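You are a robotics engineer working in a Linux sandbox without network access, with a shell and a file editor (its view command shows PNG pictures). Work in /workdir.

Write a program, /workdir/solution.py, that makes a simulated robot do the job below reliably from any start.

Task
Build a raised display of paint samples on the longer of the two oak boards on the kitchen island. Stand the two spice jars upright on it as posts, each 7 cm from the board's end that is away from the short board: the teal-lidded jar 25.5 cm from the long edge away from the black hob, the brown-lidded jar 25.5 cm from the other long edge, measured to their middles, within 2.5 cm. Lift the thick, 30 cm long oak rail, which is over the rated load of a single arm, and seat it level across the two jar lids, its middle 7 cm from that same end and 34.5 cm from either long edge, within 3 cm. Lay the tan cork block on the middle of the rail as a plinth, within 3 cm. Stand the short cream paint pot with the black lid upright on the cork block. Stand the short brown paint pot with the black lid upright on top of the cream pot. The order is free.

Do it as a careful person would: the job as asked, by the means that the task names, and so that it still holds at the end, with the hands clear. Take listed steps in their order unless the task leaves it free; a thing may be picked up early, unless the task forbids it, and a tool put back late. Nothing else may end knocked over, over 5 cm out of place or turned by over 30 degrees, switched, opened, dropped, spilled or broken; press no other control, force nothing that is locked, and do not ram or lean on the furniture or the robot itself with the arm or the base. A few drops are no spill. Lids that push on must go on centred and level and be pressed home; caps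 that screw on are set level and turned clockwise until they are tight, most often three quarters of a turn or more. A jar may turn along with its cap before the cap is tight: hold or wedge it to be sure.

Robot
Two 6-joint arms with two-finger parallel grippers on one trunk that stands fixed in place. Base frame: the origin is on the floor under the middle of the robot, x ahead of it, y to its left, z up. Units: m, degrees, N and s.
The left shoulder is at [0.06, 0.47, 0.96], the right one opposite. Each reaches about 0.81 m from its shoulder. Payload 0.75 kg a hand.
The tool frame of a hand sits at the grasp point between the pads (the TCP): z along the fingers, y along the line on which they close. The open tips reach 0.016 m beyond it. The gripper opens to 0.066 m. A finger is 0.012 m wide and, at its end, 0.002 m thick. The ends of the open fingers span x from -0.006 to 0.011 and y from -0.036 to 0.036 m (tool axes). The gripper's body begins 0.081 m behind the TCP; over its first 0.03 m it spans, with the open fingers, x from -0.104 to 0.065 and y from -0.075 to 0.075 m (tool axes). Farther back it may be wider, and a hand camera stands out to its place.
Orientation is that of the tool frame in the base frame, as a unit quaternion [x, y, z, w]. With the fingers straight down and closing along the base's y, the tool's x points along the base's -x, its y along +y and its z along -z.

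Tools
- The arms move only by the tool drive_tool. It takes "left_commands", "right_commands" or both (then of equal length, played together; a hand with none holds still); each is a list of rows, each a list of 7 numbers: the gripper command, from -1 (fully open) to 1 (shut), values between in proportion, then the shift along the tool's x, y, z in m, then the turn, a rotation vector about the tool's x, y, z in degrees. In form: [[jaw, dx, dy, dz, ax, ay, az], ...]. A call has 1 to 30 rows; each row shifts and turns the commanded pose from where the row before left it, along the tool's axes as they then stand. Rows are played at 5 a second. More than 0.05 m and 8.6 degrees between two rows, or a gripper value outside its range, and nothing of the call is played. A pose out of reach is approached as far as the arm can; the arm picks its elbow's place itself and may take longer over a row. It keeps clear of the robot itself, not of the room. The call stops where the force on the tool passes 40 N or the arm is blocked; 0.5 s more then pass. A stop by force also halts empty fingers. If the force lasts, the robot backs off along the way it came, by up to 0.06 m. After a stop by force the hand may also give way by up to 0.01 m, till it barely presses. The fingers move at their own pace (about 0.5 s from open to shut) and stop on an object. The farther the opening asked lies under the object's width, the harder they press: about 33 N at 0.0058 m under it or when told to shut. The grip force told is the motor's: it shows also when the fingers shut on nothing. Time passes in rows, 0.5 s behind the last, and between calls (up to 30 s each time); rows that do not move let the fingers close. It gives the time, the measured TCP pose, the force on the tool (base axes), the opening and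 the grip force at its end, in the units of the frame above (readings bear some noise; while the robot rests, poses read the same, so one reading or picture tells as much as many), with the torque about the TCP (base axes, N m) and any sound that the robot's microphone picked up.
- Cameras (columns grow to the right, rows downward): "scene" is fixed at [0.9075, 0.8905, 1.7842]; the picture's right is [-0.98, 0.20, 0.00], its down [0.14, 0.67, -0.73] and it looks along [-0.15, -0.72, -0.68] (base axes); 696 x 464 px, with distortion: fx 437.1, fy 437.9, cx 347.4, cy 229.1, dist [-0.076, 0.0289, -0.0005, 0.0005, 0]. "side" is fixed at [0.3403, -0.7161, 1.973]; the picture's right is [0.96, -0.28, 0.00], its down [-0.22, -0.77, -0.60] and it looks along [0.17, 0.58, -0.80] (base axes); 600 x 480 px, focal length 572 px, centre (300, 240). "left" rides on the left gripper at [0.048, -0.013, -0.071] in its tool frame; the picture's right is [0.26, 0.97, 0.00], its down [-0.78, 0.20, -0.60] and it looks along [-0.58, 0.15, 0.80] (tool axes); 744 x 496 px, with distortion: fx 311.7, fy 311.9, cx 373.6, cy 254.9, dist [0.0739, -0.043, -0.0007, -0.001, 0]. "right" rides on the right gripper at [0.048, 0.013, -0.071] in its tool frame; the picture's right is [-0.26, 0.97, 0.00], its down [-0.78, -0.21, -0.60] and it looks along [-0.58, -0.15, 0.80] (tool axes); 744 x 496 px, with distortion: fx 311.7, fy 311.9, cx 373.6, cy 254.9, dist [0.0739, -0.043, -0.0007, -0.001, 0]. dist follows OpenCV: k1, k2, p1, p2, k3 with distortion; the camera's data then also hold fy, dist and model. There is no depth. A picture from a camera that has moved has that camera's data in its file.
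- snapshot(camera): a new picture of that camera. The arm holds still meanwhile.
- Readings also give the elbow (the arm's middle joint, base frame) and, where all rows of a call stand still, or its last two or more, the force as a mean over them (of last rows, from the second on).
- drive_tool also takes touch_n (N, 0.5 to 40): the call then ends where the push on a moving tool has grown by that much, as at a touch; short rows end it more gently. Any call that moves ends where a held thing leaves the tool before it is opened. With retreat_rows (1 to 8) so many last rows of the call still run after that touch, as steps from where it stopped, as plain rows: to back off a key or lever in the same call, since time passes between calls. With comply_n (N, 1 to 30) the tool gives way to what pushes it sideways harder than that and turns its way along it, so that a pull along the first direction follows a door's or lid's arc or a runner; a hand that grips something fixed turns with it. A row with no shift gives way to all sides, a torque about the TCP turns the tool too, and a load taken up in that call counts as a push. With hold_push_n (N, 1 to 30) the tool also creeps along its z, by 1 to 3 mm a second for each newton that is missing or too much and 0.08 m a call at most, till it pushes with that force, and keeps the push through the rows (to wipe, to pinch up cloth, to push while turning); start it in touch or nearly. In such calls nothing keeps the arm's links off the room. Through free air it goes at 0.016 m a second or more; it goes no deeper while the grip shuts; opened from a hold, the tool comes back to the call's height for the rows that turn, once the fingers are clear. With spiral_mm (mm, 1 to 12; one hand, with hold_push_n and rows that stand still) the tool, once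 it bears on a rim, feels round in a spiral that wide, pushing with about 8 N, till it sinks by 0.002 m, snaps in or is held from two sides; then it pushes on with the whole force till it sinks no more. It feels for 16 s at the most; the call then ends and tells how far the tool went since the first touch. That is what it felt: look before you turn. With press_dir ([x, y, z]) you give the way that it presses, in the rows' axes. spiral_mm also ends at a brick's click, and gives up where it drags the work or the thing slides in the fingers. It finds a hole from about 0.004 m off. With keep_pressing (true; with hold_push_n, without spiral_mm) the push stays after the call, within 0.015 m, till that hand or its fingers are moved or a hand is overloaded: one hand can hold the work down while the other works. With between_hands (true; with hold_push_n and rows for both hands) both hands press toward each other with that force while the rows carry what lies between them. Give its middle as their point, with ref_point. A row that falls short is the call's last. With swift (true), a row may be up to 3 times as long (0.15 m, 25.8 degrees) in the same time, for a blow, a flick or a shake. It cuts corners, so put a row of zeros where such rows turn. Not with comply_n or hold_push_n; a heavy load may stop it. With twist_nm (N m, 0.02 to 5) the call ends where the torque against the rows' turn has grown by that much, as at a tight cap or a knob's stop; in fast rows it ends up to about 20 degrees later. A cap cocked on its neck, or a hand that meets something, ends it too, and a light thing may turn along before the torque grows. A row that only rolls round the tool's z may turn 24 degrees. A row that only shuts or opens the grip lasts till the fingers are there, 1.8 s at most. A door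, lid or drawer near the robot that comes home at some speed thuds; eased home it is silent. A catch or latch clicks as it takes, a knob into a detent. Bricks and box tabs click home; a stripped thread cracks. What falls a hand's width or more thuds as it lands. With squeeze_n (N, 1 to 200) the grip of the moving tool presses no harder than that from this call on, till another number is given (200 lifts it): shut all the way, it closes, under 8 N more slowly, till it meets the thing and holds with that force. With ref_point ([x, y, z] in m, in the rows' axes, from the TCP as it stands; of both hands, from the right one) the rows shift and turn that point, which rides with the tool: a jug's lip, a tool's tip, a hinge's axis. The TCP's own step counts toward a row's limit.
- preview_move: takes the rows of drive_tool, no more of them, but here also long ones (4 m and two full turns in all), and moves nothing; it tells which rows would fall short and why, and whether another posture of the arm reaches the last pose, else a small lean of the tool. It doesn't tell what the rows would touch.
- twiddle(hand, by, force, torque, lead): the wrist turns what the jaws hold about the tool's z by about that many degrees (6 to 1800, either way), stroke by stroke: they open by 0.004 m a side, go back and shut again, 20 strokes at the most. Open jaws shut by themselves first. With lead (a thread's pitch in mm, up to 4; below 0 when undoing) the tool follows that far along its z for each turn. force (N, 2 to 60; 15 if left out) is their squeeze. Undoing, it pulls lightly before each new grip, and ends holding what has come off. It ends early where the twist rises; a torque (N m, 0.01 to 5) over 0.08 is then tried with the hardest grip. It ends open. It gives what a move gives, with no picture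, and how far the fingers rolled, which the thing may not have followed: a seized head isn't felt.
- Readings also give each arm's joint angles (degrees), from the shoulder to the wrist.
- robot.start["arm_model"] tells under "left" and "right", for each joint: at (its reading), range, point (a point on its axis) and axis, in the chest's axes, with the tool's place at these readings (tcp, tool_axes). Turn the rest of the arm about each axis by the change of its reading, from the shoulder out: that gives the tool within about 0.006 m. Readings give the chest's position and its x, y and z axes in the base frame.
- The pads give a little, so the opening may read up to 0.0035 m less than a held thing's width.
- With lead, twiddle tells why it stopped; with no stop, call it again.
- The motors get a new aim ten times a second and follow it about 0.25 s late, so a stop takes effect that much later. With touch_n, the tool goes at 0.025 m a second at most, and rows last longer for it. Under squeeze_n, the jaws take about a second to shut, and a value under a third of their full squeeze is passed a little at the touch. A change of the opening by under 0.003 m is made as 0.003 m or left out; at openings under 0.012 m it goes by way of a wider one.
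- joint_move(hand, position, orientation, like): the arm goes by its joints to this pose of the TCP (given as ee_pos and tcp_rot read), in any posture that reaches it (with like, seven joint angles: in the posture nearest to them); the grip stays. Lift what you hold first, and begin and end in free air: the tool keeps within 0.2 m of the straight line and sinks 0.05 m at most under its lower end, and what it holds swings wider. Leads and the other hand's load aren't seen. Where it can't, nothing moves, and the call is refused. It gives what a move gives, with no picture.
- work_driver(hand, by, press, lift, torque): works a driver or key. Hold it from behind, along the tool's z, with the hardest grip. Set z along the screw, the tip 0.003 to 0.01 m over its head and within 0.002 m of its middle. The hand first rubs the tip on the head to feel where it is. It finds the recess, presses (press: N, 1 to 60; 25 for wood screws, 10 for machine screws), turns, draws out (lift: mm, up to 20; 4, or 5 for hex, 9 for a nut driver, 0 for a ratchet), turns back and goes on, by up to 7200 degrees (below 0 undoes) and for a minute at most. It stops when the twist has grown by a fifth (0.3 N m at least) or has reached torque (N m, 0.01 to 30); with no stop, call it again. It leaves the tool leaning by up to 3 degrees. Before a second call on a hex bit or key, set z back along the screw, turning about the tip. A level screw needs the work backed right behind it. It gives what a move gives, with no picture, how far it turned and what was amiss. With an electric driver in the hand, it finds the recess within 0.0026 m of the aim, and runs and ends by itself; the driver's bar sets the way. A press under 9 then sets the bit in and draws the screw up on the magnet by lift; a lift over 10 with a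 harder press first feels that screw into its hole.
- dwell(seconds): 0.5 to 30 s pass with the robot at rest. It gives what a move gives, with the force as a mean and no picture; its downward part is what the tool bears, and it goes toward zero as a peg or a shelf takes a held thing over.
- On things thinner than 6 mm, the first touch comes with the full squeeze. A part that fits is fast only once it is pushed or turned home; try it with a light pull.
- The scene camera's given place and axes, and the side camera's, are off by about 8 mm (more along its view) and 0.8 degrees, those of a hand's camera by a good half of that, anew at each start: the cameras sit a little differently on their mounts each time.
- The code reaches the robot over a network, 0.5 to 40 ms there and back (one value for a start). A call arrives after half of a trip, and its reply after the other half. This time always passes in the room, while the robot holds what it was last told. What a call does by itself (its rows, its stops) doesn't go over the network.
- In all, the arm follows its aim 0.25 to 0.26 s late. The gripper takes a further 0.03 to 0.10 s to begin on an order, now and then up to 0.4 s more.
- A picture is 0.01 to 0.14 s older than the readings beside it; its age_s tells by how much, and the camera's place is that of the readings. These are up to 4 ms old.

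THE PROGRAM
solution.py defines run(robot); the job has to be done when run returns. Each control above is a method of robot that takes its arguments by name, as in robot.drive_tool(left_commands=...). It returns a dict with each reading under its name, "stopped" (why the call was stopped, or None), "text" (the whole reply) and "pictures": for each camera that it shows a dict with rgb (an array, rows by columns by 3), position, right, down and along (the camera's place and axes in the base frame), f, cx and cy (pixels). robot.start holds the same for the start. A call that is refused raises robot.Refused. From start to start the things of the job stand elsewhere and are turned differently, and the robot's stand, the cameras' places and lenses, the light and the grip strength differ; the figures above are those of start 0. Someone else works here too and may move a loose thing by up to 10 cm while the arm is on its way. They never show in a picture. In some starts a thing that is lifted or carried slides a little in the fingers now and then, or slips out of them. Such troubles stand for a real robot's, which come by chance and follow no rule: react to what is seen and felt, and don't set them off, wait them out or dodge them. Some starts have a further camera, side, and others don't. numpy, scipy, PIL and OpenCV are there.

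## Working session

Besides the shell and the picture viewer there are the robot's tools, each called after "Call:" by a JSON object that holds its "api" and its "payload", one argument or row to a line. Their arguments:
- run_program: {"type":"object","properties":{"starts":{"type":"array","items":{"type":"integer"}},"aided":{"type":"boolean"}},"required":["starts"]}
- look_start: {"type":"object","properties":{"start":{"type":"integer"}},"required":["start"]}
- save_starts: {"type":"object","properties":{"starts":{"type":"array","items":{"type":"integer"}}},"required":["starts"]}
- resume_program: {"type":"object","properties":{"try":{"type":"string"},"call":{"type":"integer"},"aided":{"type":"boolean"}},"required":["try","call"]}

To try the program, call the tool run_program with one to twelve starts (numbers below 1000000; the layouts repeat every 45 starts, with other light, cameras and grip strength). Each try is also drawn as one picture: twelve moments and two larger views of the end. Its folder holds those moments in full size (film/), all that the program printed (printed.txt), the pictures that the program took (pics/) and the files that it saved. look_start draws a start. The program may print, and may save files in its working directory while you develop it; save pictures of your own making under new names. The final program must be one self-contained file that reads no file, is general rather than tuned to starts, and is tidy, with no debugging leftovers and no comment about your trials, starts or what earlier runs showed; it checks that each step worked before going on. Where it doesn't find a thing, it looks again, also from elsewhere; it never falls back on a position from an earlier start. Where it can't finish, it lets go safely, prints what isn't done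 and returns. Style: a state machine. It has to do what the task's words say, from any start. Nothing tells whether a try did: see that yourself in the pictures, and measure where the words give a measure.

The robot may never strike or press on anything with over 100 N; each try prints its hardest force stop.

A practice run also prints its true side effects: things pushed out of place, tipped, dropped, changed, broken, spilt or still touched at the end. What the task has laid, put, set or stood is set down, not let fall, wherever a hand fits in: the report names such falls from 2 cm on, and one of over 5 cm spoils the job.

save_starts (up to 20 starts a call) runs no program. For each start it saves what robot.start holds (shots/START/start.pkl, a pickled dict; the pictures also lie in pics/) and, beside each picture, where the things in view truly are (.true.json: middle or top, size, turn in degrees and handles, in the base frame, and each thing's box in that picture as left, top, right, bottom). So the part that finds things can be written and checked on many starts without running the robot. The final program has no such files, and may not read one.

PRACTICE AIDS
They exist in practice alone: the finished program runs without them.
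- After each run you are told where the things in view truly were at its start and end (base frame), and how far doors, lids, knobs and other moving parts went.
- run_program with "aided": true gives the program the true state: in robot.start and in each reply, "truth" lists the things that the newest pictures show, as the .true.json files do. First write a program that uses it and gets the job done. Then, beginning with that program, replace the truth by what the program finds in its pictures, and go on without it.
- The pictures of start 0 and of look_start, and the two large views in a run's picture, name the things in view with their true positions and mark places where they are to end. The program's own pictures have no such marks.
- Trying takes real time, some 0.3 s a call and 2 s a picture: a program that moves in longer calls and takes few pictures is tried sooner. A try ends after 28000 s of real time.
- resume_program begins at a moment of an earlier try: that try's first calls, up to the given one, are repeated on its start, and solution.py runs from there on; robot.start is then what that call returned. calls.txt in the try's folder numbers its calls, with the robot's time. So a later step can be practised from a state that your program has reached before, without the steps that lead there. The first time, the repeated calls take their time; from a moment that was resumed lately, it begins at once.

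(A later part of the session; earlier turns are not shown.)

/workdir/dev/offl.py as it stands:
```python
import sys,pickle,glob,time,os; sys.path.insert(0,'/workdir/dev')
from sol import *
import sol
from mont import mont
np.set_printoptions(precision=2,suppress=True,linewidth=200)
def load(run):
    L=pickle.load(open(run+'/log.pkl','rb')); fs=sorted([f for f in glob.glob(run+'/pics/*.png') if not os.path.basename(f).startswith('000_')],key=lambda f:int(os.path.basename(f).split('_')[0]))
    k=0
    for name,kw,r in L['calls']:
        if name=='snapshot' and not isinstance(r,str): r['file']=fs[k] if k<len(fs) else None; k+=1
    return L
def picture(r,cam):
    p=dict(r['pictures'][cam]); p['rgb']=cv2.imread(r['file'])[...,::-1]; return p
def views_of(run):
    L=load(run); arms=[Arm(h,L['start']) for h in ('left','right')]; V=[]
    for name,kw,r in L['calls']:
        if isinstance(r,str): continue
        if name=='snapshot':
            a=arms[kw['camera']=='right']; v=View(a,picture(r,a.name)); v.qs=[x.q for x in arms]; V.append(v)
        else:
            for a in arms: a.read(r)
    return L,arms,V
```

```bash
cd /workdir; cat src/4_plan.py
```

```text
# ---------------------------------------------------------------------------------------- display

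FROM_END, FROM_EDGE = 0.07, 0.255


class Display:
    """What is to be built: the things in their order, each with its place and its tolerance."""

    def __init__(self, scene):
        self.scene = scene
        self.tolerances = {scene.teal_jar: 0.013, scene.brown_jar: 0.013, scene.rail: 0.014,
                           scene.cork: 0.018, scene.cream_pot: 0.014, scene.brown_pot: 0.011}
        self.supports = {scene.cork: scene.rail, scene.cream_pot: scene.cork,
                         scene.brown_pot: scene.cream_pot}

    def goal(self, thing):
        """A thing's place. The posts give way to the drum by a little, so that the rail clears it."""
        scene = self.scene
        if thing in self.supports:
            return shift(*self.supports[thing].head)
        if thing is scene.rail:
            left, right = scene.teal_jar.head, scene.brown_jar.head
            yaw = bearing(thing.pose[:, 0])
            return (shift(*(left + right) / 2)
                    @ turn("z", yaw + wrapped(bearing(left - right) - yaw, np.pi)))
        clear = scene.drum.foot[0] - (scene.drum.width + scene.rail.width) / 2 - 0.016
        side = 1 if thing is scene.teal_jar else -1
        return shift(np.clip(clear, FROM_END - 0.008, FROM_END), side * (BOARD_WIDTH / 2 - FROM_EDGE))

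    def holds(self, thing):
        miss = thing.foot - self.goal(thing)[:3, 3]
        return thing.is_upright and norm(miss[:2]) < self.tolerances[thing] and abs(miss[2]) < 0.005

    def unfinished(self):
        """The things that are not in their places, and those that are to rest on them."""
        scene, things = self.scene, []
        for thing in self.tolerances:
            unfounded = things and thing not in (scene.teal_jar, scene.brown_jar)
            if unfounded or thing.pose is None or scene.drum.pose is None or not self.holds(thing):
                things.append(thing)
        return things


# --------------------------------------------------------------------------------------- planning

STANDOFF = 0.075    # how far the hand stands back from a grip to look
LIFT = 0.02         # how far a thing rises before it travels
ROOM = 0.025        # what a travelling hand keeps clear of things; of the board it keeps half
PAD = shift(x=-0.003)


def box_points(*spans, spacing=0.016):
    """Points on the surface of a box."""
    axes = [np.linspace(low, high, int((high - low) / spacing) + 2) for low, high in spans]
    points = np.stack(np.meshgrid(*axes), axis=-1).reshape(-1, 3)
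    return points[(points[..., None] == np.array(spans)).any(axis=(1, 2))]


def finger_points(gap):
    depths = np.linspace(-FINGER[0, 0], -FINGER[-1, 0], 11)
    sections = np.array([np.interp(depths, -FINGER[:, 0], column) for column in FINGER.T]).T
    return np.array([[x, side * (gap / 2 + y), z] for z, low, high, thick in sections
                     for x in np.linspace(low, high, 4) for y in (0, thick) for side in (-1, 1)])


HAND_POINTS = np.concatenate([
    finger_points(OPENING),
    box_points((-0.035, 0.035), (-0.075, 0.075), (-0.16, -0.081), spacing=0.02),    # gripper
    box_points((0.03, 0.065), (-0.032, 0.032), (-0.11, -0.072)),                    # camera
    box_points((-0.112, -0.03), (-0.025, 0.025), (-0.14, -0.083)),                  # housing
    box_points((-0.04, 0.04), (-0.04, 0.04), (-0.23, -0.16), spacing=0.03)])        # wrist
FOREARM_POINTS = box_points((0.0, FOREARM), (-0.03, 0.03), (-0.03, 0.03), spacing=0.035)
BOARD = Part("oak", -0.02, 0.0, size=(1.0, BOARD_WIDTH))
ISLAND_TOP = -0.012


@dataclass
class Move:
    """A thing, the pose that it is to get, and each tool's pose in the thing's frame."""
    thing: Thing
    goal: np.ndarray
    grips: dict
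    setbacks: int = 0

    def tools(self, pose, standoff=0.0):
        return {arm: pose @ grip @ shift(z=-standoff) for arm, grip in self.grips.items()}


def cheapest(options, extra_cost, bound=np.inf):
    """The least of (cost, option) pairs after an extra cost; (inf, None) if none is under bound."""
    best = np.inf, None
    for cost, option in sorted(options, key=first):
        if cost >= min(best[0], bound):
            break
        cost += extra_cost(option)
        if cost < min(best[0], bound):
            best = cost, option
    return best


class Planner:
    """Finds grips, paths and viewpoints that keep the hands clear of everything in the scene."""

    def __init__(self, arms, display):
        self.arms, self.display, self.scene = arms, display, display.scene
        self.attempts = dict.fromkeys(self.scene.things, 0)

    def detour(self, thing):
        """How far aside the hand had best come at a thing, after attempts that came to nothing."""
        return (0, 0, 35, -35, 60, -60)[self.attempts[thing] % 6] * DEG

    @staticmethod
    def strain(arm, q):
        """What a posture costs: nothing if it is easy, and infinity if the arm cannot take it."""
        margin, wrist = arm.margin(q), arm.frames(q)[2][:3, 3]
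        if margin < 5 * DEG or wrist[0] < 0.05 or norm(wrist[:2]) < 0.12:
            return np.inf
        return max(0, (55 - q[2] / DEG) / 20) ** 2 + max(0, (20 - margin / DEG) / 15) ** 2

    @staticmethod
    def arm_points(arm, q):
        _, elbow, _, tool = arm.frames(q + arm.offsets)
        return np.r_[place(arm.base @ tool, HAND_POINTS), place(arm.base @ elbow, FOREARM_POINTS)]

    def gaps(self, points, but=None):
        """How near points come to the island, and to each thing; it is cut off at 4 cm."""
        low = points[points[:, 2] < 0.04]
        gaps = [np.minimum(BOARD.distances(low - [0.5, 0, 0]), low[:, 2] - ISLAND_TOP)
                .min(initial=0.04)]
        for thing in self.scene.obstacles(but):
            near = points[norm(points - thing.middle, axis=1) < thing.extent + 0.04]
            gaps.append(thing.distances(near).min(initial=0.04) if len(near) else 0.04)
        return np.array(gaps)

    def crowding(self, points, thing, pose, least):
        """What it costs to have points so near to everything around a thing at this pose."""
        level = place(pose, thing.rim)[:, 2].min() + 0.004
        beneath = np.array([True] + [other.head[2] < level and thing is not self.scene.rail
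                                     for other in self.scene.obstacles(thing)])
        gaps = self.gaps(points, thing)
        if (gaps < least + 0.003 * ~beneath).any():
            return np.inf
        return ((np.maximum(np.where(beneath, 0.014, 0.028) - gaps, 0) / 0.012) ** 2).sum()

    def grip_cost(self, arm, thing, pose, grip, least_gap=0.003):
        """What it costs to come to a thing at this pose, and to lift it, with this grip."""
        tool = pose @ grip
        postures = [arm.solve(stop) for stop in (shift(z=LIFT) @ tool, tool @ shift(z=-STANDOFF),
                                                 tool @ shift(z=-STANDOFF / 2), tool)]
        strain = max(self.strain(arm, q) for q in postures)
        if strain == np.inf or np.ptp(postures, axis=0).max() > 60 * DEG:
            return np.inf
        points = np.concatenate([self.arm_points(arm, q) for q in postures])
        return strain + self.crowding(points, thing, pose, least_gap)

    def fits(self, thing, pose, room, headroom=LIFT):
        """Whether there is room around and above a thing at this pose."""
        points = [place(shift(z=z) @ pose, thing.rim) for z in np.linspace(0.012, headroom, 3)]
        return self.gaps(np.concatenate(points), thing).min() > room

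    def headings(self, arm, thing, pose, free):
        """(cost, yaw) pairs for the sides from which an arm may hold a thing at this pose."""
        if abs(pose[2, 2]) < 0.7:
            return [(0.0, bearing(-pose[2]))]
        ahead = bearing(-place(inv(pose), arm.base[:3, 3]))
        yaws = ahead + np.arange(-90, 91, 15) * DEG if free or thing.is_round else (0.0, np.pi)
        return [(0.4 * wrapped(yaw - ahead - self.detour(thing)) ** 2, yaw) for yaw in yaws]

    def plan_one_handed(self, thing, goal):
        """The easiest grip with which one hand both takes a thing and stands it at the goal."""
        heights = ([0.021] if not thing.is_round else [0.055] if thing.height > 0.08
                   else [0.028, 0.035])
        rolls = [0.0] if thing.is_upright else [0.0, np.pi]
        pitches = (50, 40, 60, 35, 30, 70, 25, 80, 20, 15, 8)
        if goal[2, 2] < 0.7:
            heights, pitches = [thing.height / 2], (-15, 0, -30, 15, -45, 30, -60)
        best = np.inf, None
        for pitch, height, roll, arm in itertools.product(pitches, heights, rolls, self.arms):
            def grip(yaw):
                return shift(z=height) @ attitude(yaw, pitch * DEG, roll) @ PAD

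            cost = (1.1 * ((pitch - pitches[0]) * DEG - self.detour(thing)) ** 2 + 0.2 * roll
                    + 30 * (height - heights[0]) + 2 * max(0, -arm.side * thing.foot[1]))
            sides = self.headings(arm, thing, goal, free=True)
            if not thing.is_round:
                sides = [(price + 1.5 * np.cos(yaw) ** 2, yaw) for price, yaw in
                         sides + [(0.0, -arm.side * np.pi / 2)]]
            placing, end = cheapest(sides, lambda yaw: self.grip_cost(arm, thing, goal, grip(yaw)),
                                     best[0] - cost)
            if end is None:
                continue
            taking, start = cheapest(self.headings(arm, thing, thing.pose, free=False),
                                     lambda yaw: self.grip_cost(arm, thing, thing.pose, grip(yaw)),
                                     best[0] - cost - placing)
            if start is not None:
                best = (cost + placing + taking,
                        Move(thing, goal @ turn("z", end - start), {arm: grip(start)}))
        return best

    def plan_two_handed(self, thing, goal):
        """Each hand pinches its end of the rail from above and below."""
        total, grips = 0.0, {}
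        along = turn("z", -np.sign(thing.pose[1, 0]) * 90 * DEG)
        for arm in self.arms:
            options = [((tilt / 10) ** 2 + ((85 - yaw) / 30) ** 2 + (0.014 - depth) * 150,
                        along @ shift(0, arm.side * (thing.length / 2 - depth), thing.height / 2)
                        @ turn("x", arm.side * tilt * DEG)
                        @ attitude(-arm.side * yaw * DEG, 0, roll * DEG) @ PAD)
                       for tilt, yaw, roll, depth in itertools.product(
                           (0, 5, 10, 15, 20), range(45, 106, 10), (-90 * arm.side, 90 * arm.side),
                           (0.014, 0.009))]
            cost, grips[arm] = cheapest(options, lambda grip: sum(
                self.grip_cost(arm, thing, pose, grip)
                for pose in (thing.pose, shift(z=0.015) @ blend(thing.pose, goal, 0.5), goal)) / 2)
            total += cost
        return total, Move(thing, goal, grips) if total < np.inf else None

    def plan(self, thing, goal, headroom=LIFT):
        """The cost of bringing a thing to the goal, and the move that does it, if there is one."""
        if not (self.fits(thing, thing.pose, -0.002, headroom) and self.fits(thing, goal, 0.008)):
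            return np.inf, None
        if thing is self.scene.rail:
            return self.plan_two_handed(thing, goal)
        return self.plan_one_handed(thing, goal)

    def rehearse(self):
        """Plans the rest of the job: gives the moves as far as they go, and the things left over."""
        moves = []
        with self.scene.imagined():
            while left := self.display.unfinished():
                move = self.plan(left[0], self.display.goal(left[0]), headroom=0.08)[1]
                if move is None:
                    break
                move.thing.pose = move.goal
                moves.append(move)
        return moves, left

    def parking_spots(self, thing):
        """Poses for a thing in roomy places off the display; a toppled one may lie there, too."""
        spots = level_grid(np.arange(0.06, 0.33, 0.02), np.arange(-0.29, 0.3, 0.02)).reshape(-1, 3)
        spots = spots[np.abs(spots[:, 1]) > 0.2]
        room = np.min([other.distances(spots + 0.02 * UP) for other in self.scene.known(thing)], axis=0)
        costs = norm(spots - thing.foot, axis=1) - 4 * np.minimum(room, 0.09)
        chosen = [thing.foot + (0 if thing.is_upright else UP)]
        for spot in spots[np.argsort(costs)]:
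            if norm(np.array(chosen) - spot, axis=1).min() > 0.06:
                chosen.append(spot)
        ways = [(0, 0)] + (not thing.is_upright) * [(180, 90), (130, 90), (-130, 90), (0, 90)]
        return [thing.tipped(spot, yaw * DEG, tilt * DEG) for yaw, tilt in ways for spot in chosen[1:5]]

    def plan_aside(self, left):
        """The cost and the move that set a thing aside so that fewer things are left over."""
        loose = [thing for thing in self.display.unfinished() if thing is not self.scene.rail]
        for thing in sorted(loose, key=lambda thing: thing is not left[0]):
            for spot in self.parking_spots(thing):
                cost, aside = self.plan(thing, spot)
                if aside:
                    with self.scene.imagined():
                        thing.pose = aside.goal
                        if len(self.rehearse()[1]) < len(left):
                            return cost, aside
        return np.inf, None

    def next_move(self):
        """The next move of the job, or one that sets a thing aside while that is easiest."""
        moves, left = self.rehearse()
        cost, aside = self.plan_aside(left) if left else (np.inf, None)
        if aside and moves:
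            with self.scene.imagined():
                moves[0].thing.pose = moves[0].goal
                return aside if cost < self.plan_aside(left)[0] else moves[0]
        if not (aside or moves):
            raise Trouble(f"no way was found to move the {left[0].name}")
        return aside or moves[0]

    def replan_held(self, move, spots):
        """The goal at the first of these spots that a thing can get, as it now lies in the hand."""
        if len(move.grips) == 2:
            return spots[0]
        (arm, grip), = move.grips.items()
        for spot in spots + self.parking_spots(move.thing):
            turns = [(abs(yaw) / 45, spun(spot, yaw * DEG)) for yaw in range(-180, 180, 15)]
            goal = cheapest(turns, lambda pose: self.grip_cost(arm, move.thing, pose, grip, 0.0))[1]
            if goal is not None and self.fits(move.thing, goal, 0.002):
                return goal
        raise Trouble(f"no way was found to set the {move.thing.name} down")

    def route(self, arm, goal, move=None):
        """The postures by which an arm gets to these joint angles, with the move's thing in hand."""
        def gaps(q):
            points = self.arm_points(arm, q)
            if move:
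                points = np.r_[points, place(arm.tool(q) @ inv(move.grips[arm]), move.thing.rim)]
            return self.gaps(points, move and move.thing)

        def apart(a, b):
            return norm((arm.tool(a) - arm.tool(b))[:3, 3]) + 0.05 * np.abs(a - b).max()

        def is_clear(q):
            least = np.min([gap - 0.003 + 0.15 * apart(q, end) for end, gap in ends], axis=0)
            return (gaps(q) > np.minimum(least, [ROOM / 2] + [ROOM] * (len(least) - 1))).all()

        def leg_is_clear(a, b):
            return all(map(is_clear, rng.permutation(np.linspace(a, b, int(apart(a, b) / 0.015) + 2))))

        def waypoint():
            tool = arm.tool(arm.q + rng.choice([0, 0.5, 1]) * (goal - arm.q))
            aside = rng.uniform([-0.08, -0.08, -0.05], [0.05, 0.08, 0.28]) - 0.1 * tool[:3, 2] * [1, 1, 0]
            return arm.solve(shift(*aside * rng.uniform(0.2, 1)) @ tool)

        rng = np.random.default_rng(2)
        ends = [(q, gaps(q)) for q in (arm.q, goal)]
        if leg_is_clear(arm.q, goal):
            return [goal]
        stops = [arm.q, goal] + [q for q in (waypoint() for _ in range(200))
                                 if self.strain(arm, q) < 3 and is_clear(q)]
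        queue, reached = [(0.0, 0.0, [0, 0])], set()
        while queue:
            _, length, chain = heapq.heappop(queue)
            if chain[-1] in reached or not leg_is_clear(stops[chain[-2]], stops[chain[-1]]):
                continue
            if chain[-1] == 1:
                return [stops[k] for k in chain[2:]]
            reached.add(chain[-1])
            for k in set(range(len(stops))) - reached:
                longer = length + apart(stops[chain[-1]], stops[k]) + 0.04
                heapq.heappush(queue, (longer + 1.5 * apart(stops[k], goal), longer, chain + [k]))
        raise Trouble(f"the {arm.name} arm finds no clear path")

    def viewpoints(self, arm, target):
        """Postures from which an arm's camera has a spot in open view, from different sides."""
        ahead = bearing(target - arm.base[:3, 3])
        for yaw, pitch, roll in ((0, 65, 0), (35, 55, -80), (-35, 55, 80), (0, 85, 0), (0, 45, 0),
                                 (0, 55, 140), (60, 40, -90), (-60, 40, 90), (0, 30, 0)):
            tool = (shift(*target) @ attitude(ahead + yaw * DEG, pitch * DEG, roll * DEG)
                    @ shift(0.05, 0, -0.17))
            q = arm.solve(tool)
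            if self.strain(arm, q) < 3 and self.gaps(self.arm_points(arm, q)).min() > 0.035:
                yield q
```

```bash
cd /workdir; cat src/5_job.py; cat dev/hook.py dev/tail.py dev/build.sh dev/brief.sh
```

```text
# -------------------------------------------------------------------------------------------- job

# Where the hands look from to calibrate, in the robot's frame: x, the middle between the hands and
# each hand's distance from it, z, and in degrees the inward yaw, the pitch and the roll.
SURVEY = [(0.27, 0.05, 0.30, 1.17, 10, 82, 0), (0.30, 0.05, 0.16, 1.19, 35, 78, -25),
          (0.40, 0.05, 0.24, 1.13, 35, 85, -75), (0.37, 0.05, 0.17, 1.13, 45, 80, 50),
          (0.36, 0.05, 0.28, 1.15, 30, 70, 130), (0.50, 0.05, 0.26, 1.15, 30, 66, 100),
          (0.46, 0.05, 0.38, 1.13, 10, 85, 80), (0.34, 0.05, 0.42, 1.12, 10, 80, 45),
          (0.27, 0.05, 0.27, 1.08, 30, 58, 0), (0.30, 0.05, 0.20, 1.12, 45, 35, 0),
          (0.36, 0.05, 0.24, 1.14, 75, 35, -80), (0.47, 0.05, 0.24, 1.16, 75, 25, -90),
          (0.41, 0.21, 0.21, 1.12, 55, 50, -150), (0.41, -0.15, 0.21, 1.12, 55, 50, -150)]
HOME = np.array([12, -32, 100, 0, 85, 0]) * DEG
MOST_TROUBLES, MOST_STEPS = 10, 120


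class Job:
    """The state machine. Each state is a method that gives the next state, or None at the end."""

    def __init__(self, robot):
        self.body = Body(robot)
        self.scene = Scene()
        self.display = Display(self.scene)
        self.planner = Planner(self.body.arms, self.display)
        self.wood = {arm: np.array([235.0, 200.0, 160.0]) for arm in self.body.arms}
        self.move = self.taken_from = None
        self.calibrated = self.at_thing = self.holding = False
        self.troubles = 0

    def run(self):
        state = self.calibrate
        for _ in range(MOST_STEPS):
            try:
                state = state()
            except Trouble as trouble:
                print(f"Trouble in {state.__name__}: {trouble}")
                self.troubles += 1
                state = self.recover
            if state is None or self.troubles >= MOST_TROUBLES:
                break
        if state is not None:
            self.give_up()

    # ---- states

    def calibrate(self):
        """Looks around with both hands; calibrates the arms, and finds the board and the things."""
        arms, views = self.body.arms, []
        for arm in arms:
            arm.forget_calibration()
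        for x, middle, y, z, yaw, pitch, roll in SURVEY:
            self.body.swing({arm: arm.solve(
                shift(x, middle + arm.side * y, z + 0.01 * (self.troubles % 3))
                @ attitude(-arm.side * yaw * DEG, pitch * DEG, arm.side * roll * DEG))
                for arm in arms}, FAST)
            views += self.take_pictures(arms)
        Calibration(arms, views).run()
        board = find_board(views)
        for arm in arms:
            arm.base = inv(board) @ arm.base
        for view in views:
            view.locate()
            self.balance(view)
        for thing in self.scene.things:
            self.scene.search(thing, views)
        self.calibrated = True
        self.body.swing({arm: HOME for arm in arms}, FAST)
        return self.choose

    def choose(self):
        """Decides from where the things are what to move next."""
        if self.scene.missing():
            return self.find
        if not self.display.unfinished():
            return self.inspect
        self.move = self.planner.next_move()
        self.planner.attempts[self.move.thing] += 1
        return self.approach

    def find(self):
        """Looks for a missing thing: around its last place first, then all over the board."""
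        thing, views = self.scene.missing()[0], []
        targets = [np.array([x, y, 0.05]) for y in (0.22, -0.22, 0.0) for x in (0.08, 0.3)]
        if thing in self.scene.last_seen:
            last = self.scene.last_seen[thing].foot + 0.05 * UP
            targets = [last] + sorted(targets, key=lambda target: norm(target - last))
        for target in targets:
            views += self.look_around(target)
            if views and (self.scene.search(thing, views)
                          or thing.is_round and self.scene.search(thing, views, toppled=True)):
                return self.choose
        self.troubles += MOST_TROUBLES // 3
        raise Trouble(f"the {thing.name} is nowhere to be seen")

    def approach(self):
        """Brings the open hand before the thing, and sees that the thing is still there."""
        move, thing = self.move, self.move.thing
        for arm in self.body.arms:
            if arm not in move.grips:
                self.travel(arm, HOME)
        for arm, pose in move.tools(thing.pose, STANDOFF).items():
            self.travel(arm, arm.solve(pose))
        return self.grasp if self.still_there() and not self.scene.missing() else self.choose

    def grasp(self):
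        """Goes in by steps, with a look after each, and shuts the fingers on the thing."""
        move, thing = self.move, self.move.thing
        self.at_thing = True
        for standoff in (0.04, 0.0):
            self.reach(move.tools(thing.pose, standoff))
            if not self.still_there():
                return self.withdraw
        self.body.settle(move.tools(thing.pose), 0.002, 4)
        self.body.grip(move.grips, SHUT)
        if not self.grips_hold():
            raise Trouble(f"the fingers did not close on the {thing.name}")
        self.scene.refit(thing, self.look(move.grips), 0.005)
        move.grips = {arm: inv(thing.pose) @ arm.tool() for arm in move.grips}
        self.holding, self.taken_from = True, thing.pose
        return self.lift

    def lift(self):
        """Takes the thing's weight, and raises it till it is clear of what is under it."""
        move, pose = self.move, self.move.thing.pose
        rise = LIFT - self.scene.clearance(move.thing)
        if rise < LIFT / 2:
            return self.carry
        self.body.glide(move.tools(shift(z=0.003) @ pose), SLOW, move.thing.weight / len(move.grips))
        self.body.glide(move.tools(shift(z=rise) @ pose), SLOW)
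        self.has_slid()
        return self.lift

    def carry(self):
        """Brings the thing over its place."""
        move = self.move
        tools = move.tools(shift(z=LIFT) @ move.goal)
        if len(tools) == 1:
            (arm, pose), = tools.items()
            self.travel(arm, arm.solve(pose), move)
        else:
            self.body.glide(tools, 2 * SLOW)
        return self.lift if self.has_slid() else self.set_down

    def set_down(self):
        """Lines the thing up just over its place, and lowers it onto that."""
        self.reach(self.move.tools(shift(z=0.01) @ self.move.goal))
        if self.has_slid():
            return self.lift
        self.lower(self.move.goal)
        self.planner.attempts[self.move.thing] = 0
        return self.withdraw

    def withdraw(self):
        """Opens the fingers, draws them back, and sees that the thing stands where it was left."""
        self.let_go()
        thing = self.move.thing
        if thing.pose is not None and not self.still_there():
            self.scene.lose(thing)
        return self.choose

    def inspect(self):
        """Measures the whole display once more from both sides, and takes the hands away."""
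        views = []
        for jar in (self.scene.brown_jar, self.scene.teal_jar):
            views += self.look_around(jar.head + 0.04 * UP)
        for thing in self.display.tolerances:
            if thing.pose is not None:
                self.scene.confirm(thing, views)
        if self.display.unfinished():
            raise Trouble("the display is not as it should be")
        for arm in self.body.arms:
            self.travel(arm, HOME)
        print("The display is built.")

    def recover(self):
        """Goes on after a trouble. What is still held is tried once more, and then put back."""
        if not self.calibrated:
            self.troubles += MOST_TROUBLES // 5
            return self.calibrate
        self.body.rest()
        move = self.move
        if self.holding:
            self.follow_hands()
            if self.grips_hold():
                move.setbacks += 1
                if move.setbacks > 1 or self.scene.missing():
                    move.goal = self.planner.replan_held(move, [self.taken_from])
                return self.lift
            move.thing.pose = shift(z=-self.scene.clearance(move.thing)) @ move.thing.pose
            self.scene.lose(move.thing)
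            self.holding = False
        return self.withdraw if self.at_thing else self.choose

    def give_up(self):
        """Sets down what is held, takes the hands away, and tells what is not done."""
        try:
            if self.holding:
                self.follow_hands()
                thing = self.move.thing
                self.lower(shift(z=-self.scene.clearance(thing)) @ thing.pose)
        except Trouble as trouble:
            print(f"Trouble in setting down: {trouble}")
        try:
            if self.at_thing:
                self.let_go()
            for arm in self.body.arms:
                self.travel(arm, HOME)
        except Trouble as trouble:
            print(f"The hands could not be cleared: {trouble}")
        left = [f"placing the {thing.name}" for thing in self.display.unfinished()]
        print("Not done:", ", ".join(left) or "the last check")

    # ---- moving

    def travel(self, arm, goal, move=None):
        if np.abs(goal - arm.q).max() > 2 * DEG:
            for q in self.planner.route(arm, goal, move):
                self.body.swing({arm: q}, STEADY if move else FAST)

    def reach(self, targets, tolerance=0.0015):
        """Goes slowly and exactly to poses close by."""
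        self.body.glide(targets, SLOW)
        if self.body.settle(targets, tolerance, 0) > 0.012:
            raise Trouble("something is in the hand's way")
        self.body.settle(targets, tolerance)

    def lower(self, goal):
        """Lowers the held thing to this pose, and on till something holds the hands up."""
        move = self.move
        self.body.glide(move.tools(goal), SLOW / 2)
        for depth in (0.004, 0.008, 0.012, 0.016):
            tools = move.tools(shift(z=-depth) @ goal)
            self.body.glide(tools, SLOW / 2, 0.0)
            if all((arm.tool() - pose)[2, 3] > 0.0035 for arm, pose in tools.items()):
                self.body.relax(tools)
                self.holding, move.thing.pose = False, goal
                return
        raise Trouble(f"nothing was felt under the {move.thing.name}")

    def let_go(self):
        arms = self.move.grips
        self.body.grip(arms, OPEN)
        self.at_thing = False
        self.body.glide({arm: arm.tool() @ shift(z=-STANDOFF) for arm in arms}, SLOW, 0.0)

    # ---- sensing

    def take_pictures(self, arms):
        self.body.rest()
        return [View(arm, self.body.call("snapshot", camera=arm.name)["pictures"][arm.name])
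                for arm in arms]

    def balance(self, view):
        view.wood = self.wood[view.arm] = measure_wood(view, self.scene.things, self.wood[view.arm])

    def look(self, arms):
        views = self.take_pictures(arms)
        if self.holding:
            self.follow_hands()
        for view in views:
            self.balance(view)
        self.scene.notice_gone(views, but=self.move and self.move.thing)
        return views

    def look_around(self, target):
        """Up to three views of a spot, by the arm on its side."""
        arm, other = self.body.arms[::1 if target[1] > -0.03 else -1]
        self.travel(other, HOME)
        views = []
        for q in itertools.islice(self.planner.viewpoints(arm, target), 3):
            self.travel(arm, q)
            views += self.look([arm])
        return views

    def still_there(self):
        """Measures the move's thing anew; gives whether it is about where it was."""
        thing, before = self.move.thing, self.move.thing.middle
        self.scene.confirm(thing, self.look(self.move.grips))
        return thing.pose is not None and norm(thing.middle - before) < 0.008

    def grips_hold(self):
        thing = self.move.thing
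        size = thing.height if thing is self.scene.rail else thing.width
        return all(-0.01 < arm.gap - size < 0.012 and arm.gap < OPENING - 0.003
                   for arm in self.move.grips)

    def follow_hands(self):
        """Takes the held thing's pose from the hands."""
        poses = [arm.tool() @ inv(grip) for arm, grip in self.move.grips.items()]
        self.move.thing.pose = blend(poses[0], poses[-1], 0.5)

    def has_slid(self):
        """Checks the hold. If the thing has slid in the fingers, the move is fitted to that."""
        move, thing, missing = self.move, self.move.thing, self.scene.missing()
        views = self.look(move.grips)
        if not self.grips_hold():
            raise Trouble(f"the {thing.name} has slipped out")
        slid = self.scene.refit_held(thing, views)
        move.grips = {arm: inv(thing.pose) @ arm.tool() for arm in move.grips}
        if slid:
            move.goal = self.planner.replan_held(move, [move.goal])
        if self.scene.missing() != missing:
            raise Trouble("something has left its place")
        return slid


def run(robot):
    Job(robot).run()


def install_debug():
    import functools
    G = globals()
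    def mm(v): return (np.asarray(v) * 1000).round(1)
    def tilt(p): return round(np.arccos(np.clip(p[2, 2], -1, 1)) / DEG, 1)
    def truth_of(thing):
        tr = PROXY.truth; s = PROXY.start.get('truth')
        if not tr or not s or thing.pose is None: return ''
        b = np.array([t for t in s if t['name'] == 'long oak board'][0]['top']) - [.5353, .0124, 0]
        key = {'tea': 'spice', 'rai': 'oak pl', 'cor': 'cork', 'cre': 'cream', 'cab': 'white'}.get(thing.name[:3]) or ('spice' if 'jar' in thing.name else 'brown')
        c = [(norm(t['centre'] - b - thing.middle), t) for t in tr if t['name'].startswith(key)]
        if not c: return 'not in truth'
        t = min(c, key=lambda x: x[0])[1]
        return 'err %s truetilt %s' % (mm(thing.middle - (t['centre'] - b)), t.get('tilt'))
    def show(thing): return '%s lost' % thing.name if thing.pose is None else '%s %s yaw %.0f tilt %s %s' % (thing.name, mm(thing.foot), bearing(thing.pose[:, 0]) / DEG, tilt(thing.pose), truth_of(thing))
    def wrap(cls, name, before=None, after=None):
        f = getattr(cls, name)
        @functools.wraps(f)
        def g(self, *a, **k):
            if before: before(self, *a, **k)
            r = f(self, *a, **k)
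            if after: after(self, r, *a, **k)
            return r
        setattr(cls, name, g)
    last = {}
    j0 = G['judge']
    def judge_(thing, views, things):
        r = j0(thing, views, things); last[thing] = (r[0], round(float(r[1]), 2))
        if 'ON_JUDGE' in G: ON_JUDGE(thing, views, things, r)
        return r
    G['judge'] = judge_
    for n in 'calibrate choose find approach grasp lift carry set_down withdraw inspect recover give_up'.split():
        wrap(Job, n, before=lambda self, n=n: dbg('STATE', n))
    wrap(Scene, 'search', after=lambda self, r, t, *a, **k: dbg('  search', k, show(t), last.get(t)))
    wrap(Scene, 'confirm', after=lambda self, r, t, *a, **k: dbg('  confirm', r, show(t), last.get(t)))
    wrap(Scene, 'lose', before=lambda self, t: t.pose is not None and dbg('  LOSE', show(t), last.get(t)))
    wrap(Job, 'has_slid', before=lambda self: setattr(self, '_g', dict(self.move.grips)), after=lambda self, r: dbg('  hold', 'SLID' if r else 'ok', show(self.move.thing), last.get('held'), 'gap', [a.gap for a in self.move.grips], 'dgrip', *[mm((g - self._g[a])[:3, 3]) for a, g in self.move.grips.items()]))
    wrap(Body, 'glide', after=lambda self, r, t, *a, **k: dbg('    glide', *[mm((x.tool() - p)[:3, 3]) for x, p in t.items()]))
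    wrap(Body, 'settle', after=lambda self, r, t, tol=0, n=8: n and dbg('    settle', *[mm((x.tool() - p)[:3, 3]) for x, p in t.items()]))
    wrap(Body, 'grip', after=lambda self, r, arms, *a, **k: dbg('    grip', [x.gap for x in arms]))
    def desc(self, m, *a):
        dbg('  MOVE', m.thing.name, mm(m.goal[:3, 3]), *['%s p%.0f y%.0f>%.0f' % (x.name, np.arcsin(-(m.goal @ g)[2, 2]) / DEG, bearing((m.thing.pose @ g)[:, 2]) / DEG, bearing((m.goal @ g)[:, 2]) / DEG) for x, g in m.grips.items()])
    wrap(Planner, 'next_move', after=desc)
    wrap(Scene, 'refit_held', after=lambda self, r, t, views: last.update(held=np.round(j0(t, views, self.things), 2).tolist()))
    import pickle
    snaps = open('snaps.pkl', 'wb')
    def snap(kind, thing, views, things, before):
        pickle.dump(dict(kind=kind, thing=thing.name, before=before, poses=[t.pose for t in things], truth=PROXY.truth, start_truth=PROXY.start.get('truth'),
                         views=[dict(n=v.n, arm=v.arm.name, gap=v.gap, wood=v.wood, cal=(v.arm.base, v.arm.offsets, v.arm.mount)) for v in views]), snaps); snaps.flush()
    count = itertools.count(); was = {}
    wrap(View, '__init__', before=lambda self, *a: setattr(self, 'n', next(count)))
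    wrap(Scene, 'confirm', before=lambda self, t, *a, **k: was.update(p=t.pose), after=lambda self, r, t, views, *a, **k: snap('confirm', t, views, self.things, was['p']))
    wrap(Scene, 'search', after=lambda self, r, t, views, *a, **k: snap('search', t, views, self.things, None))
    wrap(Scene, 'refit_held', before=lambda self, t, *a, **k: was.update(p=t.pose), after=lambda self, r, t, views, *a, **k: snap('hold', t, views, self.things, was['p']))


# ---- development recorder
_run = run
def run(robot):
    import pickle, sys, io, traceback, time, builtins
    calls = []; out = open('log.txt', 'w'); real = builtins.print
    def strip(r):
        r = dict(r); r['pictures'] = {c: {k: v for k, v in p.items() if k != 'rgb'} for c, p in r.get('pictures', {}).items()}; return r
    class Proxy:
        Refused = robot.Refused; start = robot.start; t = 0.0; truth = robot.start.get('truth')
        def __getattr__(self, name):
            def f(**kw):
                try: r = getattr(robot, name)(**kw)
                except robot.Refused as e:
                    calls.append((name, kw, str(e))); raise
                calls.append((name, kw, strip(r))); Proxy.t = r.get('t', Proxy.t)
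                if name == 'snapshot': Proxy.truth = r.get('truth')
                return r
            return f
    def dbg(*a): real('[%d %.0fs]' % (len(calls), Proxy.t), *a, file=out); out.flush()
    def both(*a): dbg('PRINT', *a); real(*a)
    globals().update(dbg=dbg, print=both, PROXY=Proxy)
    np.set_printoptions(precision=4, suppress=True, linewidth=200)
    try:
        if 'install_debug' in globals(): install_debug()
        _run(Proxy())
    except Exception:
        both(traceback.format_exc()[-1500:])
    pickle.dump(dict(start=strip(robot.start), calls=calls), open('log.pkl', 'wb')); out.close()
#!/bin/bash
cd /workdir; cat src/[1-9]_*.py "$@" > solution.py; cat src/[1-9]_*.py > dev/sol.py; python3 -m py_compile solution.py && wc -l solution.py
#!/bin/bash
# brief.sh RUNDIR... : only the unusual events
for r in "$@"; do echo "== $r"; grep -E "PRINT|SLID|LOSE|lost|STATE (find|give_up)|Error|File" $r/log.txt | cut -c1-${W:-190} | head -${N:-14}; done
```

```bash
cd /workdir; cat dev/t_search.py; nproc; free -g | head -2
```

```text
from cache import *
for run in sys.argv[1:]:
    L,arms,V=framed(run); V=V[:28]; T=truth_poses(L['start']['truth']); S=Scene(); w={}
    for v in V: v.wood=w[v.arm]=measure_wood(v,S.things,w.get(v.arm,v.wood))
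    out=[]
    for t,n in zip(S.things,SHORT):
        t0=time.process_time(); ok=S.search(t,V)
        out.append('%s %s %.2f %.0fs|'%(n[:7],((t.pose-T[n])[:2,3]*1000+[3.7,-2.4]).round(),judge(t,V,S.things)[1],time.process_time()-t0) if ok else n+' MISSING')
    print(run[-7:],*out)
    print('    single',*['%s'%np.sort([m for p,m in (judge(t,[v],S.things) for v in V) if p>SEEN])[[0,1,2,-1]] for t in S.known()],flush=True)
2
               total        used        free      shared  buff/cache   available
Mem:               3           0           3           0           0           3
```

```bash
cd /workdir/dev; cat cache.py | head -40; sed -i 's/^    print(.    single.*$//' t_search.py; export OMP_NUM_THREADS=1; (timeout 550 python3 t_search.py ../runs/008_start{1,2,5,8} > /tmp/s1.txt 2>&1 &  timeout 550 python3 t_search.py ../runs/008_start{31,32,37,44} > /tmp/s2.txt 2>&1; wait); cat /tmp/s1.txt /tmp/s2.txt
```

```text
from offl import *
def cached(run):
    n=24 if "007_" in run else 28
    L,arms,V=views_of(run); f=run+'/cal.pkl'
    if not os.path.exists(f):
        Calibration(arms,V[:n]).run(); pickle.dump([(a.base,a.offsets,a.mount) for a in arms],open(f,'wb'))
    for a,(b,o,m) in zip(arms,pickle.load(open(f,'rb'))): a.base,a.offsets,a.mount=b,o,m
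    for v in V: v.locate()
    return L,arms,V
def framed(run):
    L,arms,V=cached(run); f=run+'/board.pkl'
    if not os.path.exists(f): pickle.dump(find_board(V[:28]),open(f,'wb'))
    B=pickle.load(open(f,'rb'))
    for a in arms: a.base=inv(B)@a.base
    for v in V: v.locate()
    return L,arms,V
def truth_poses(tr,b=None):
    if b is None: b=np.array([t for t in tr if t['name']=='long oak board'][0]['top'])-[.539,.01,0]
    T={'drum':shift(.225,0,0)}
    for t in tr:
        if 'centre' not in t: continue
        p=np.array(t['centre'])-b
        n={'spice jar':'teal jar' if p[1]>0 else 'brown jar','oak plinth rail':'rail','cork sanding block':'cork','cream touch-up paint pot':'cream pot','brown touch-up paint pot':'brown pot'}.get(t['name'])
        if n: T[n]=shift(*(p-[0,0,t['size'][2]/2]))@turn('z',t.get('yaw',0)*DEG)
    return T
SHORT=['drum','rail','teal jar','brown jar','cork','cream pot','brown pot']
def scene(run):
    L,arms,V=framed(run); T=truth_poses(L['start']['truth']); things=Scene().things
    for t,n in zip(things,SHORT): t.pose=T[n]; t.true=T[n].copy()
    w={}
    for v in V: v.wood=w[v.arm]=measure_wood(v,things,w.get(v.arm,v.wood))
    return L,arms,V,things
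def overlay(v,things,centre=None,r=.06,size=260):
    if centre is None: M=np.array([[1.,0,0],[0,1,0]]); im=v.rgb[...,::-1].copy()
    else:
        p,d=v.project(centre); s=size/2/(r*312/d); M=np.array([[s,0,size/2-s*p[0]],[0,s,size/2-s*p[1]]]); im=cv2.warpAffine(v.rgb[...,::-1],M,(size,size),flags=cv2.INTER_CUBIC)
    for t in things:
        if t.pose is None: continue
        for part in t.parts:
            for p in v.project(outline(t,part,v,things)[0])[0]@M[:,:2].T+M[:,2]: cv2.circle(im,(int(p[0]*16),int(p[1]*16)),14,(0,0,255),-1,cv2.LINE_AA,4)
_start1 drum [ 1. -0.] 0.51 3s| rail [-0. -0.] 0.86 1s| teal ja [ 1. -0.] 0.96 1s| brown j [0. 1.] 0.90 1s| cork [ 1. -0.] 0.93 1s| cream p [ 2. -1.] 0.84 2s| brown p [-0.  0.] 0.88 1s|
_start2 drum [-0. -0.] 0.60 1s| rail [-1. -1.] 0.82 6s| teal ja [-1. -1.] 0.95 1s| brown j [-0. -1.] 0.83 1s| cork [-2. -1.] 0.75 14s| cream p [-1. -1.] 0.81 2s| brown p [-0. -1.] 0.90 1s|
_start5 drum [2. 1.] 0.57 1s| rail [1. 1.] 0.89 0s| teal ja [1. 1.] 0.97 1s| brown j [1. 0.] 0.84 1s| cork [1. 1.] 0.94 1s| cream p [2. 1.] 0.82 1s| brown p [2. 0.] 0.86 1s|
_start8 drum [1. 1.] 0.54 1s| rail [0. 0.] 0.91 0s| teal ja [-1. -0.] 0.95 1s| brown j [2. 0.] 0.90 1s| cork [-1. -0.] 0.90 1s| cream p [-0. -0.] 0.84 2s| brown p [2. 0.] 0.88 1s|
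start31 drum [ 2. -1.] 0.61 1s| rail [ 1. -1.] 0.83 7s| teal ja [3. 0.] 0.95 1s| brown j [-0.  1.] 0.90 1s| cork [2. 0.] 0.94 1s| cream p [ 2. -0.] 0.83 2s| brown p [-1. -0.] 0.84 1s|
start32 drum [ 1. -1.] 0.61 1s| rail [-0. -1.] 0.87 0s| teal ja [-0. -1.] 0.96 1s| brown j [-0. -0.] 0.86 1s| cork [-2. -0.] 0.70 12s| cream p [ 0. -0.] 0.84 2s| brown p [ 1. -1.] 0.87 1s|
start37 drum [0. 0.] 0.53 1s| rail [-1.  0.] 0.89 1s| teal ja [-1.  0.] 0.94 1s| brown j [-0. -1.] 0.90 1s| cork [-2. -0.] 0.94 1s| cream p [0. 0.] 0.84 1s| brown p [0. 0.] 0.85 1s|
start44 drum [1. 0.] 0.56 1s| rail [-0.  1.] 0.89 0s| teal ja [0. 0.] 0.96 1s| brown j [0. 1.] 0.88 1s| cork [0. 1.] 0.93 1s| cream p [0. 0.] 0.82 2s| brown p [0. 0.] 0.84 2s|
```

```bash
cd /workdir; bash dev/build.sh dev/hook.py dev/tail.py; mkdir -p keep/src_015; cp src/*.py keep/src_015/
```

```text
1698 solution.py
```

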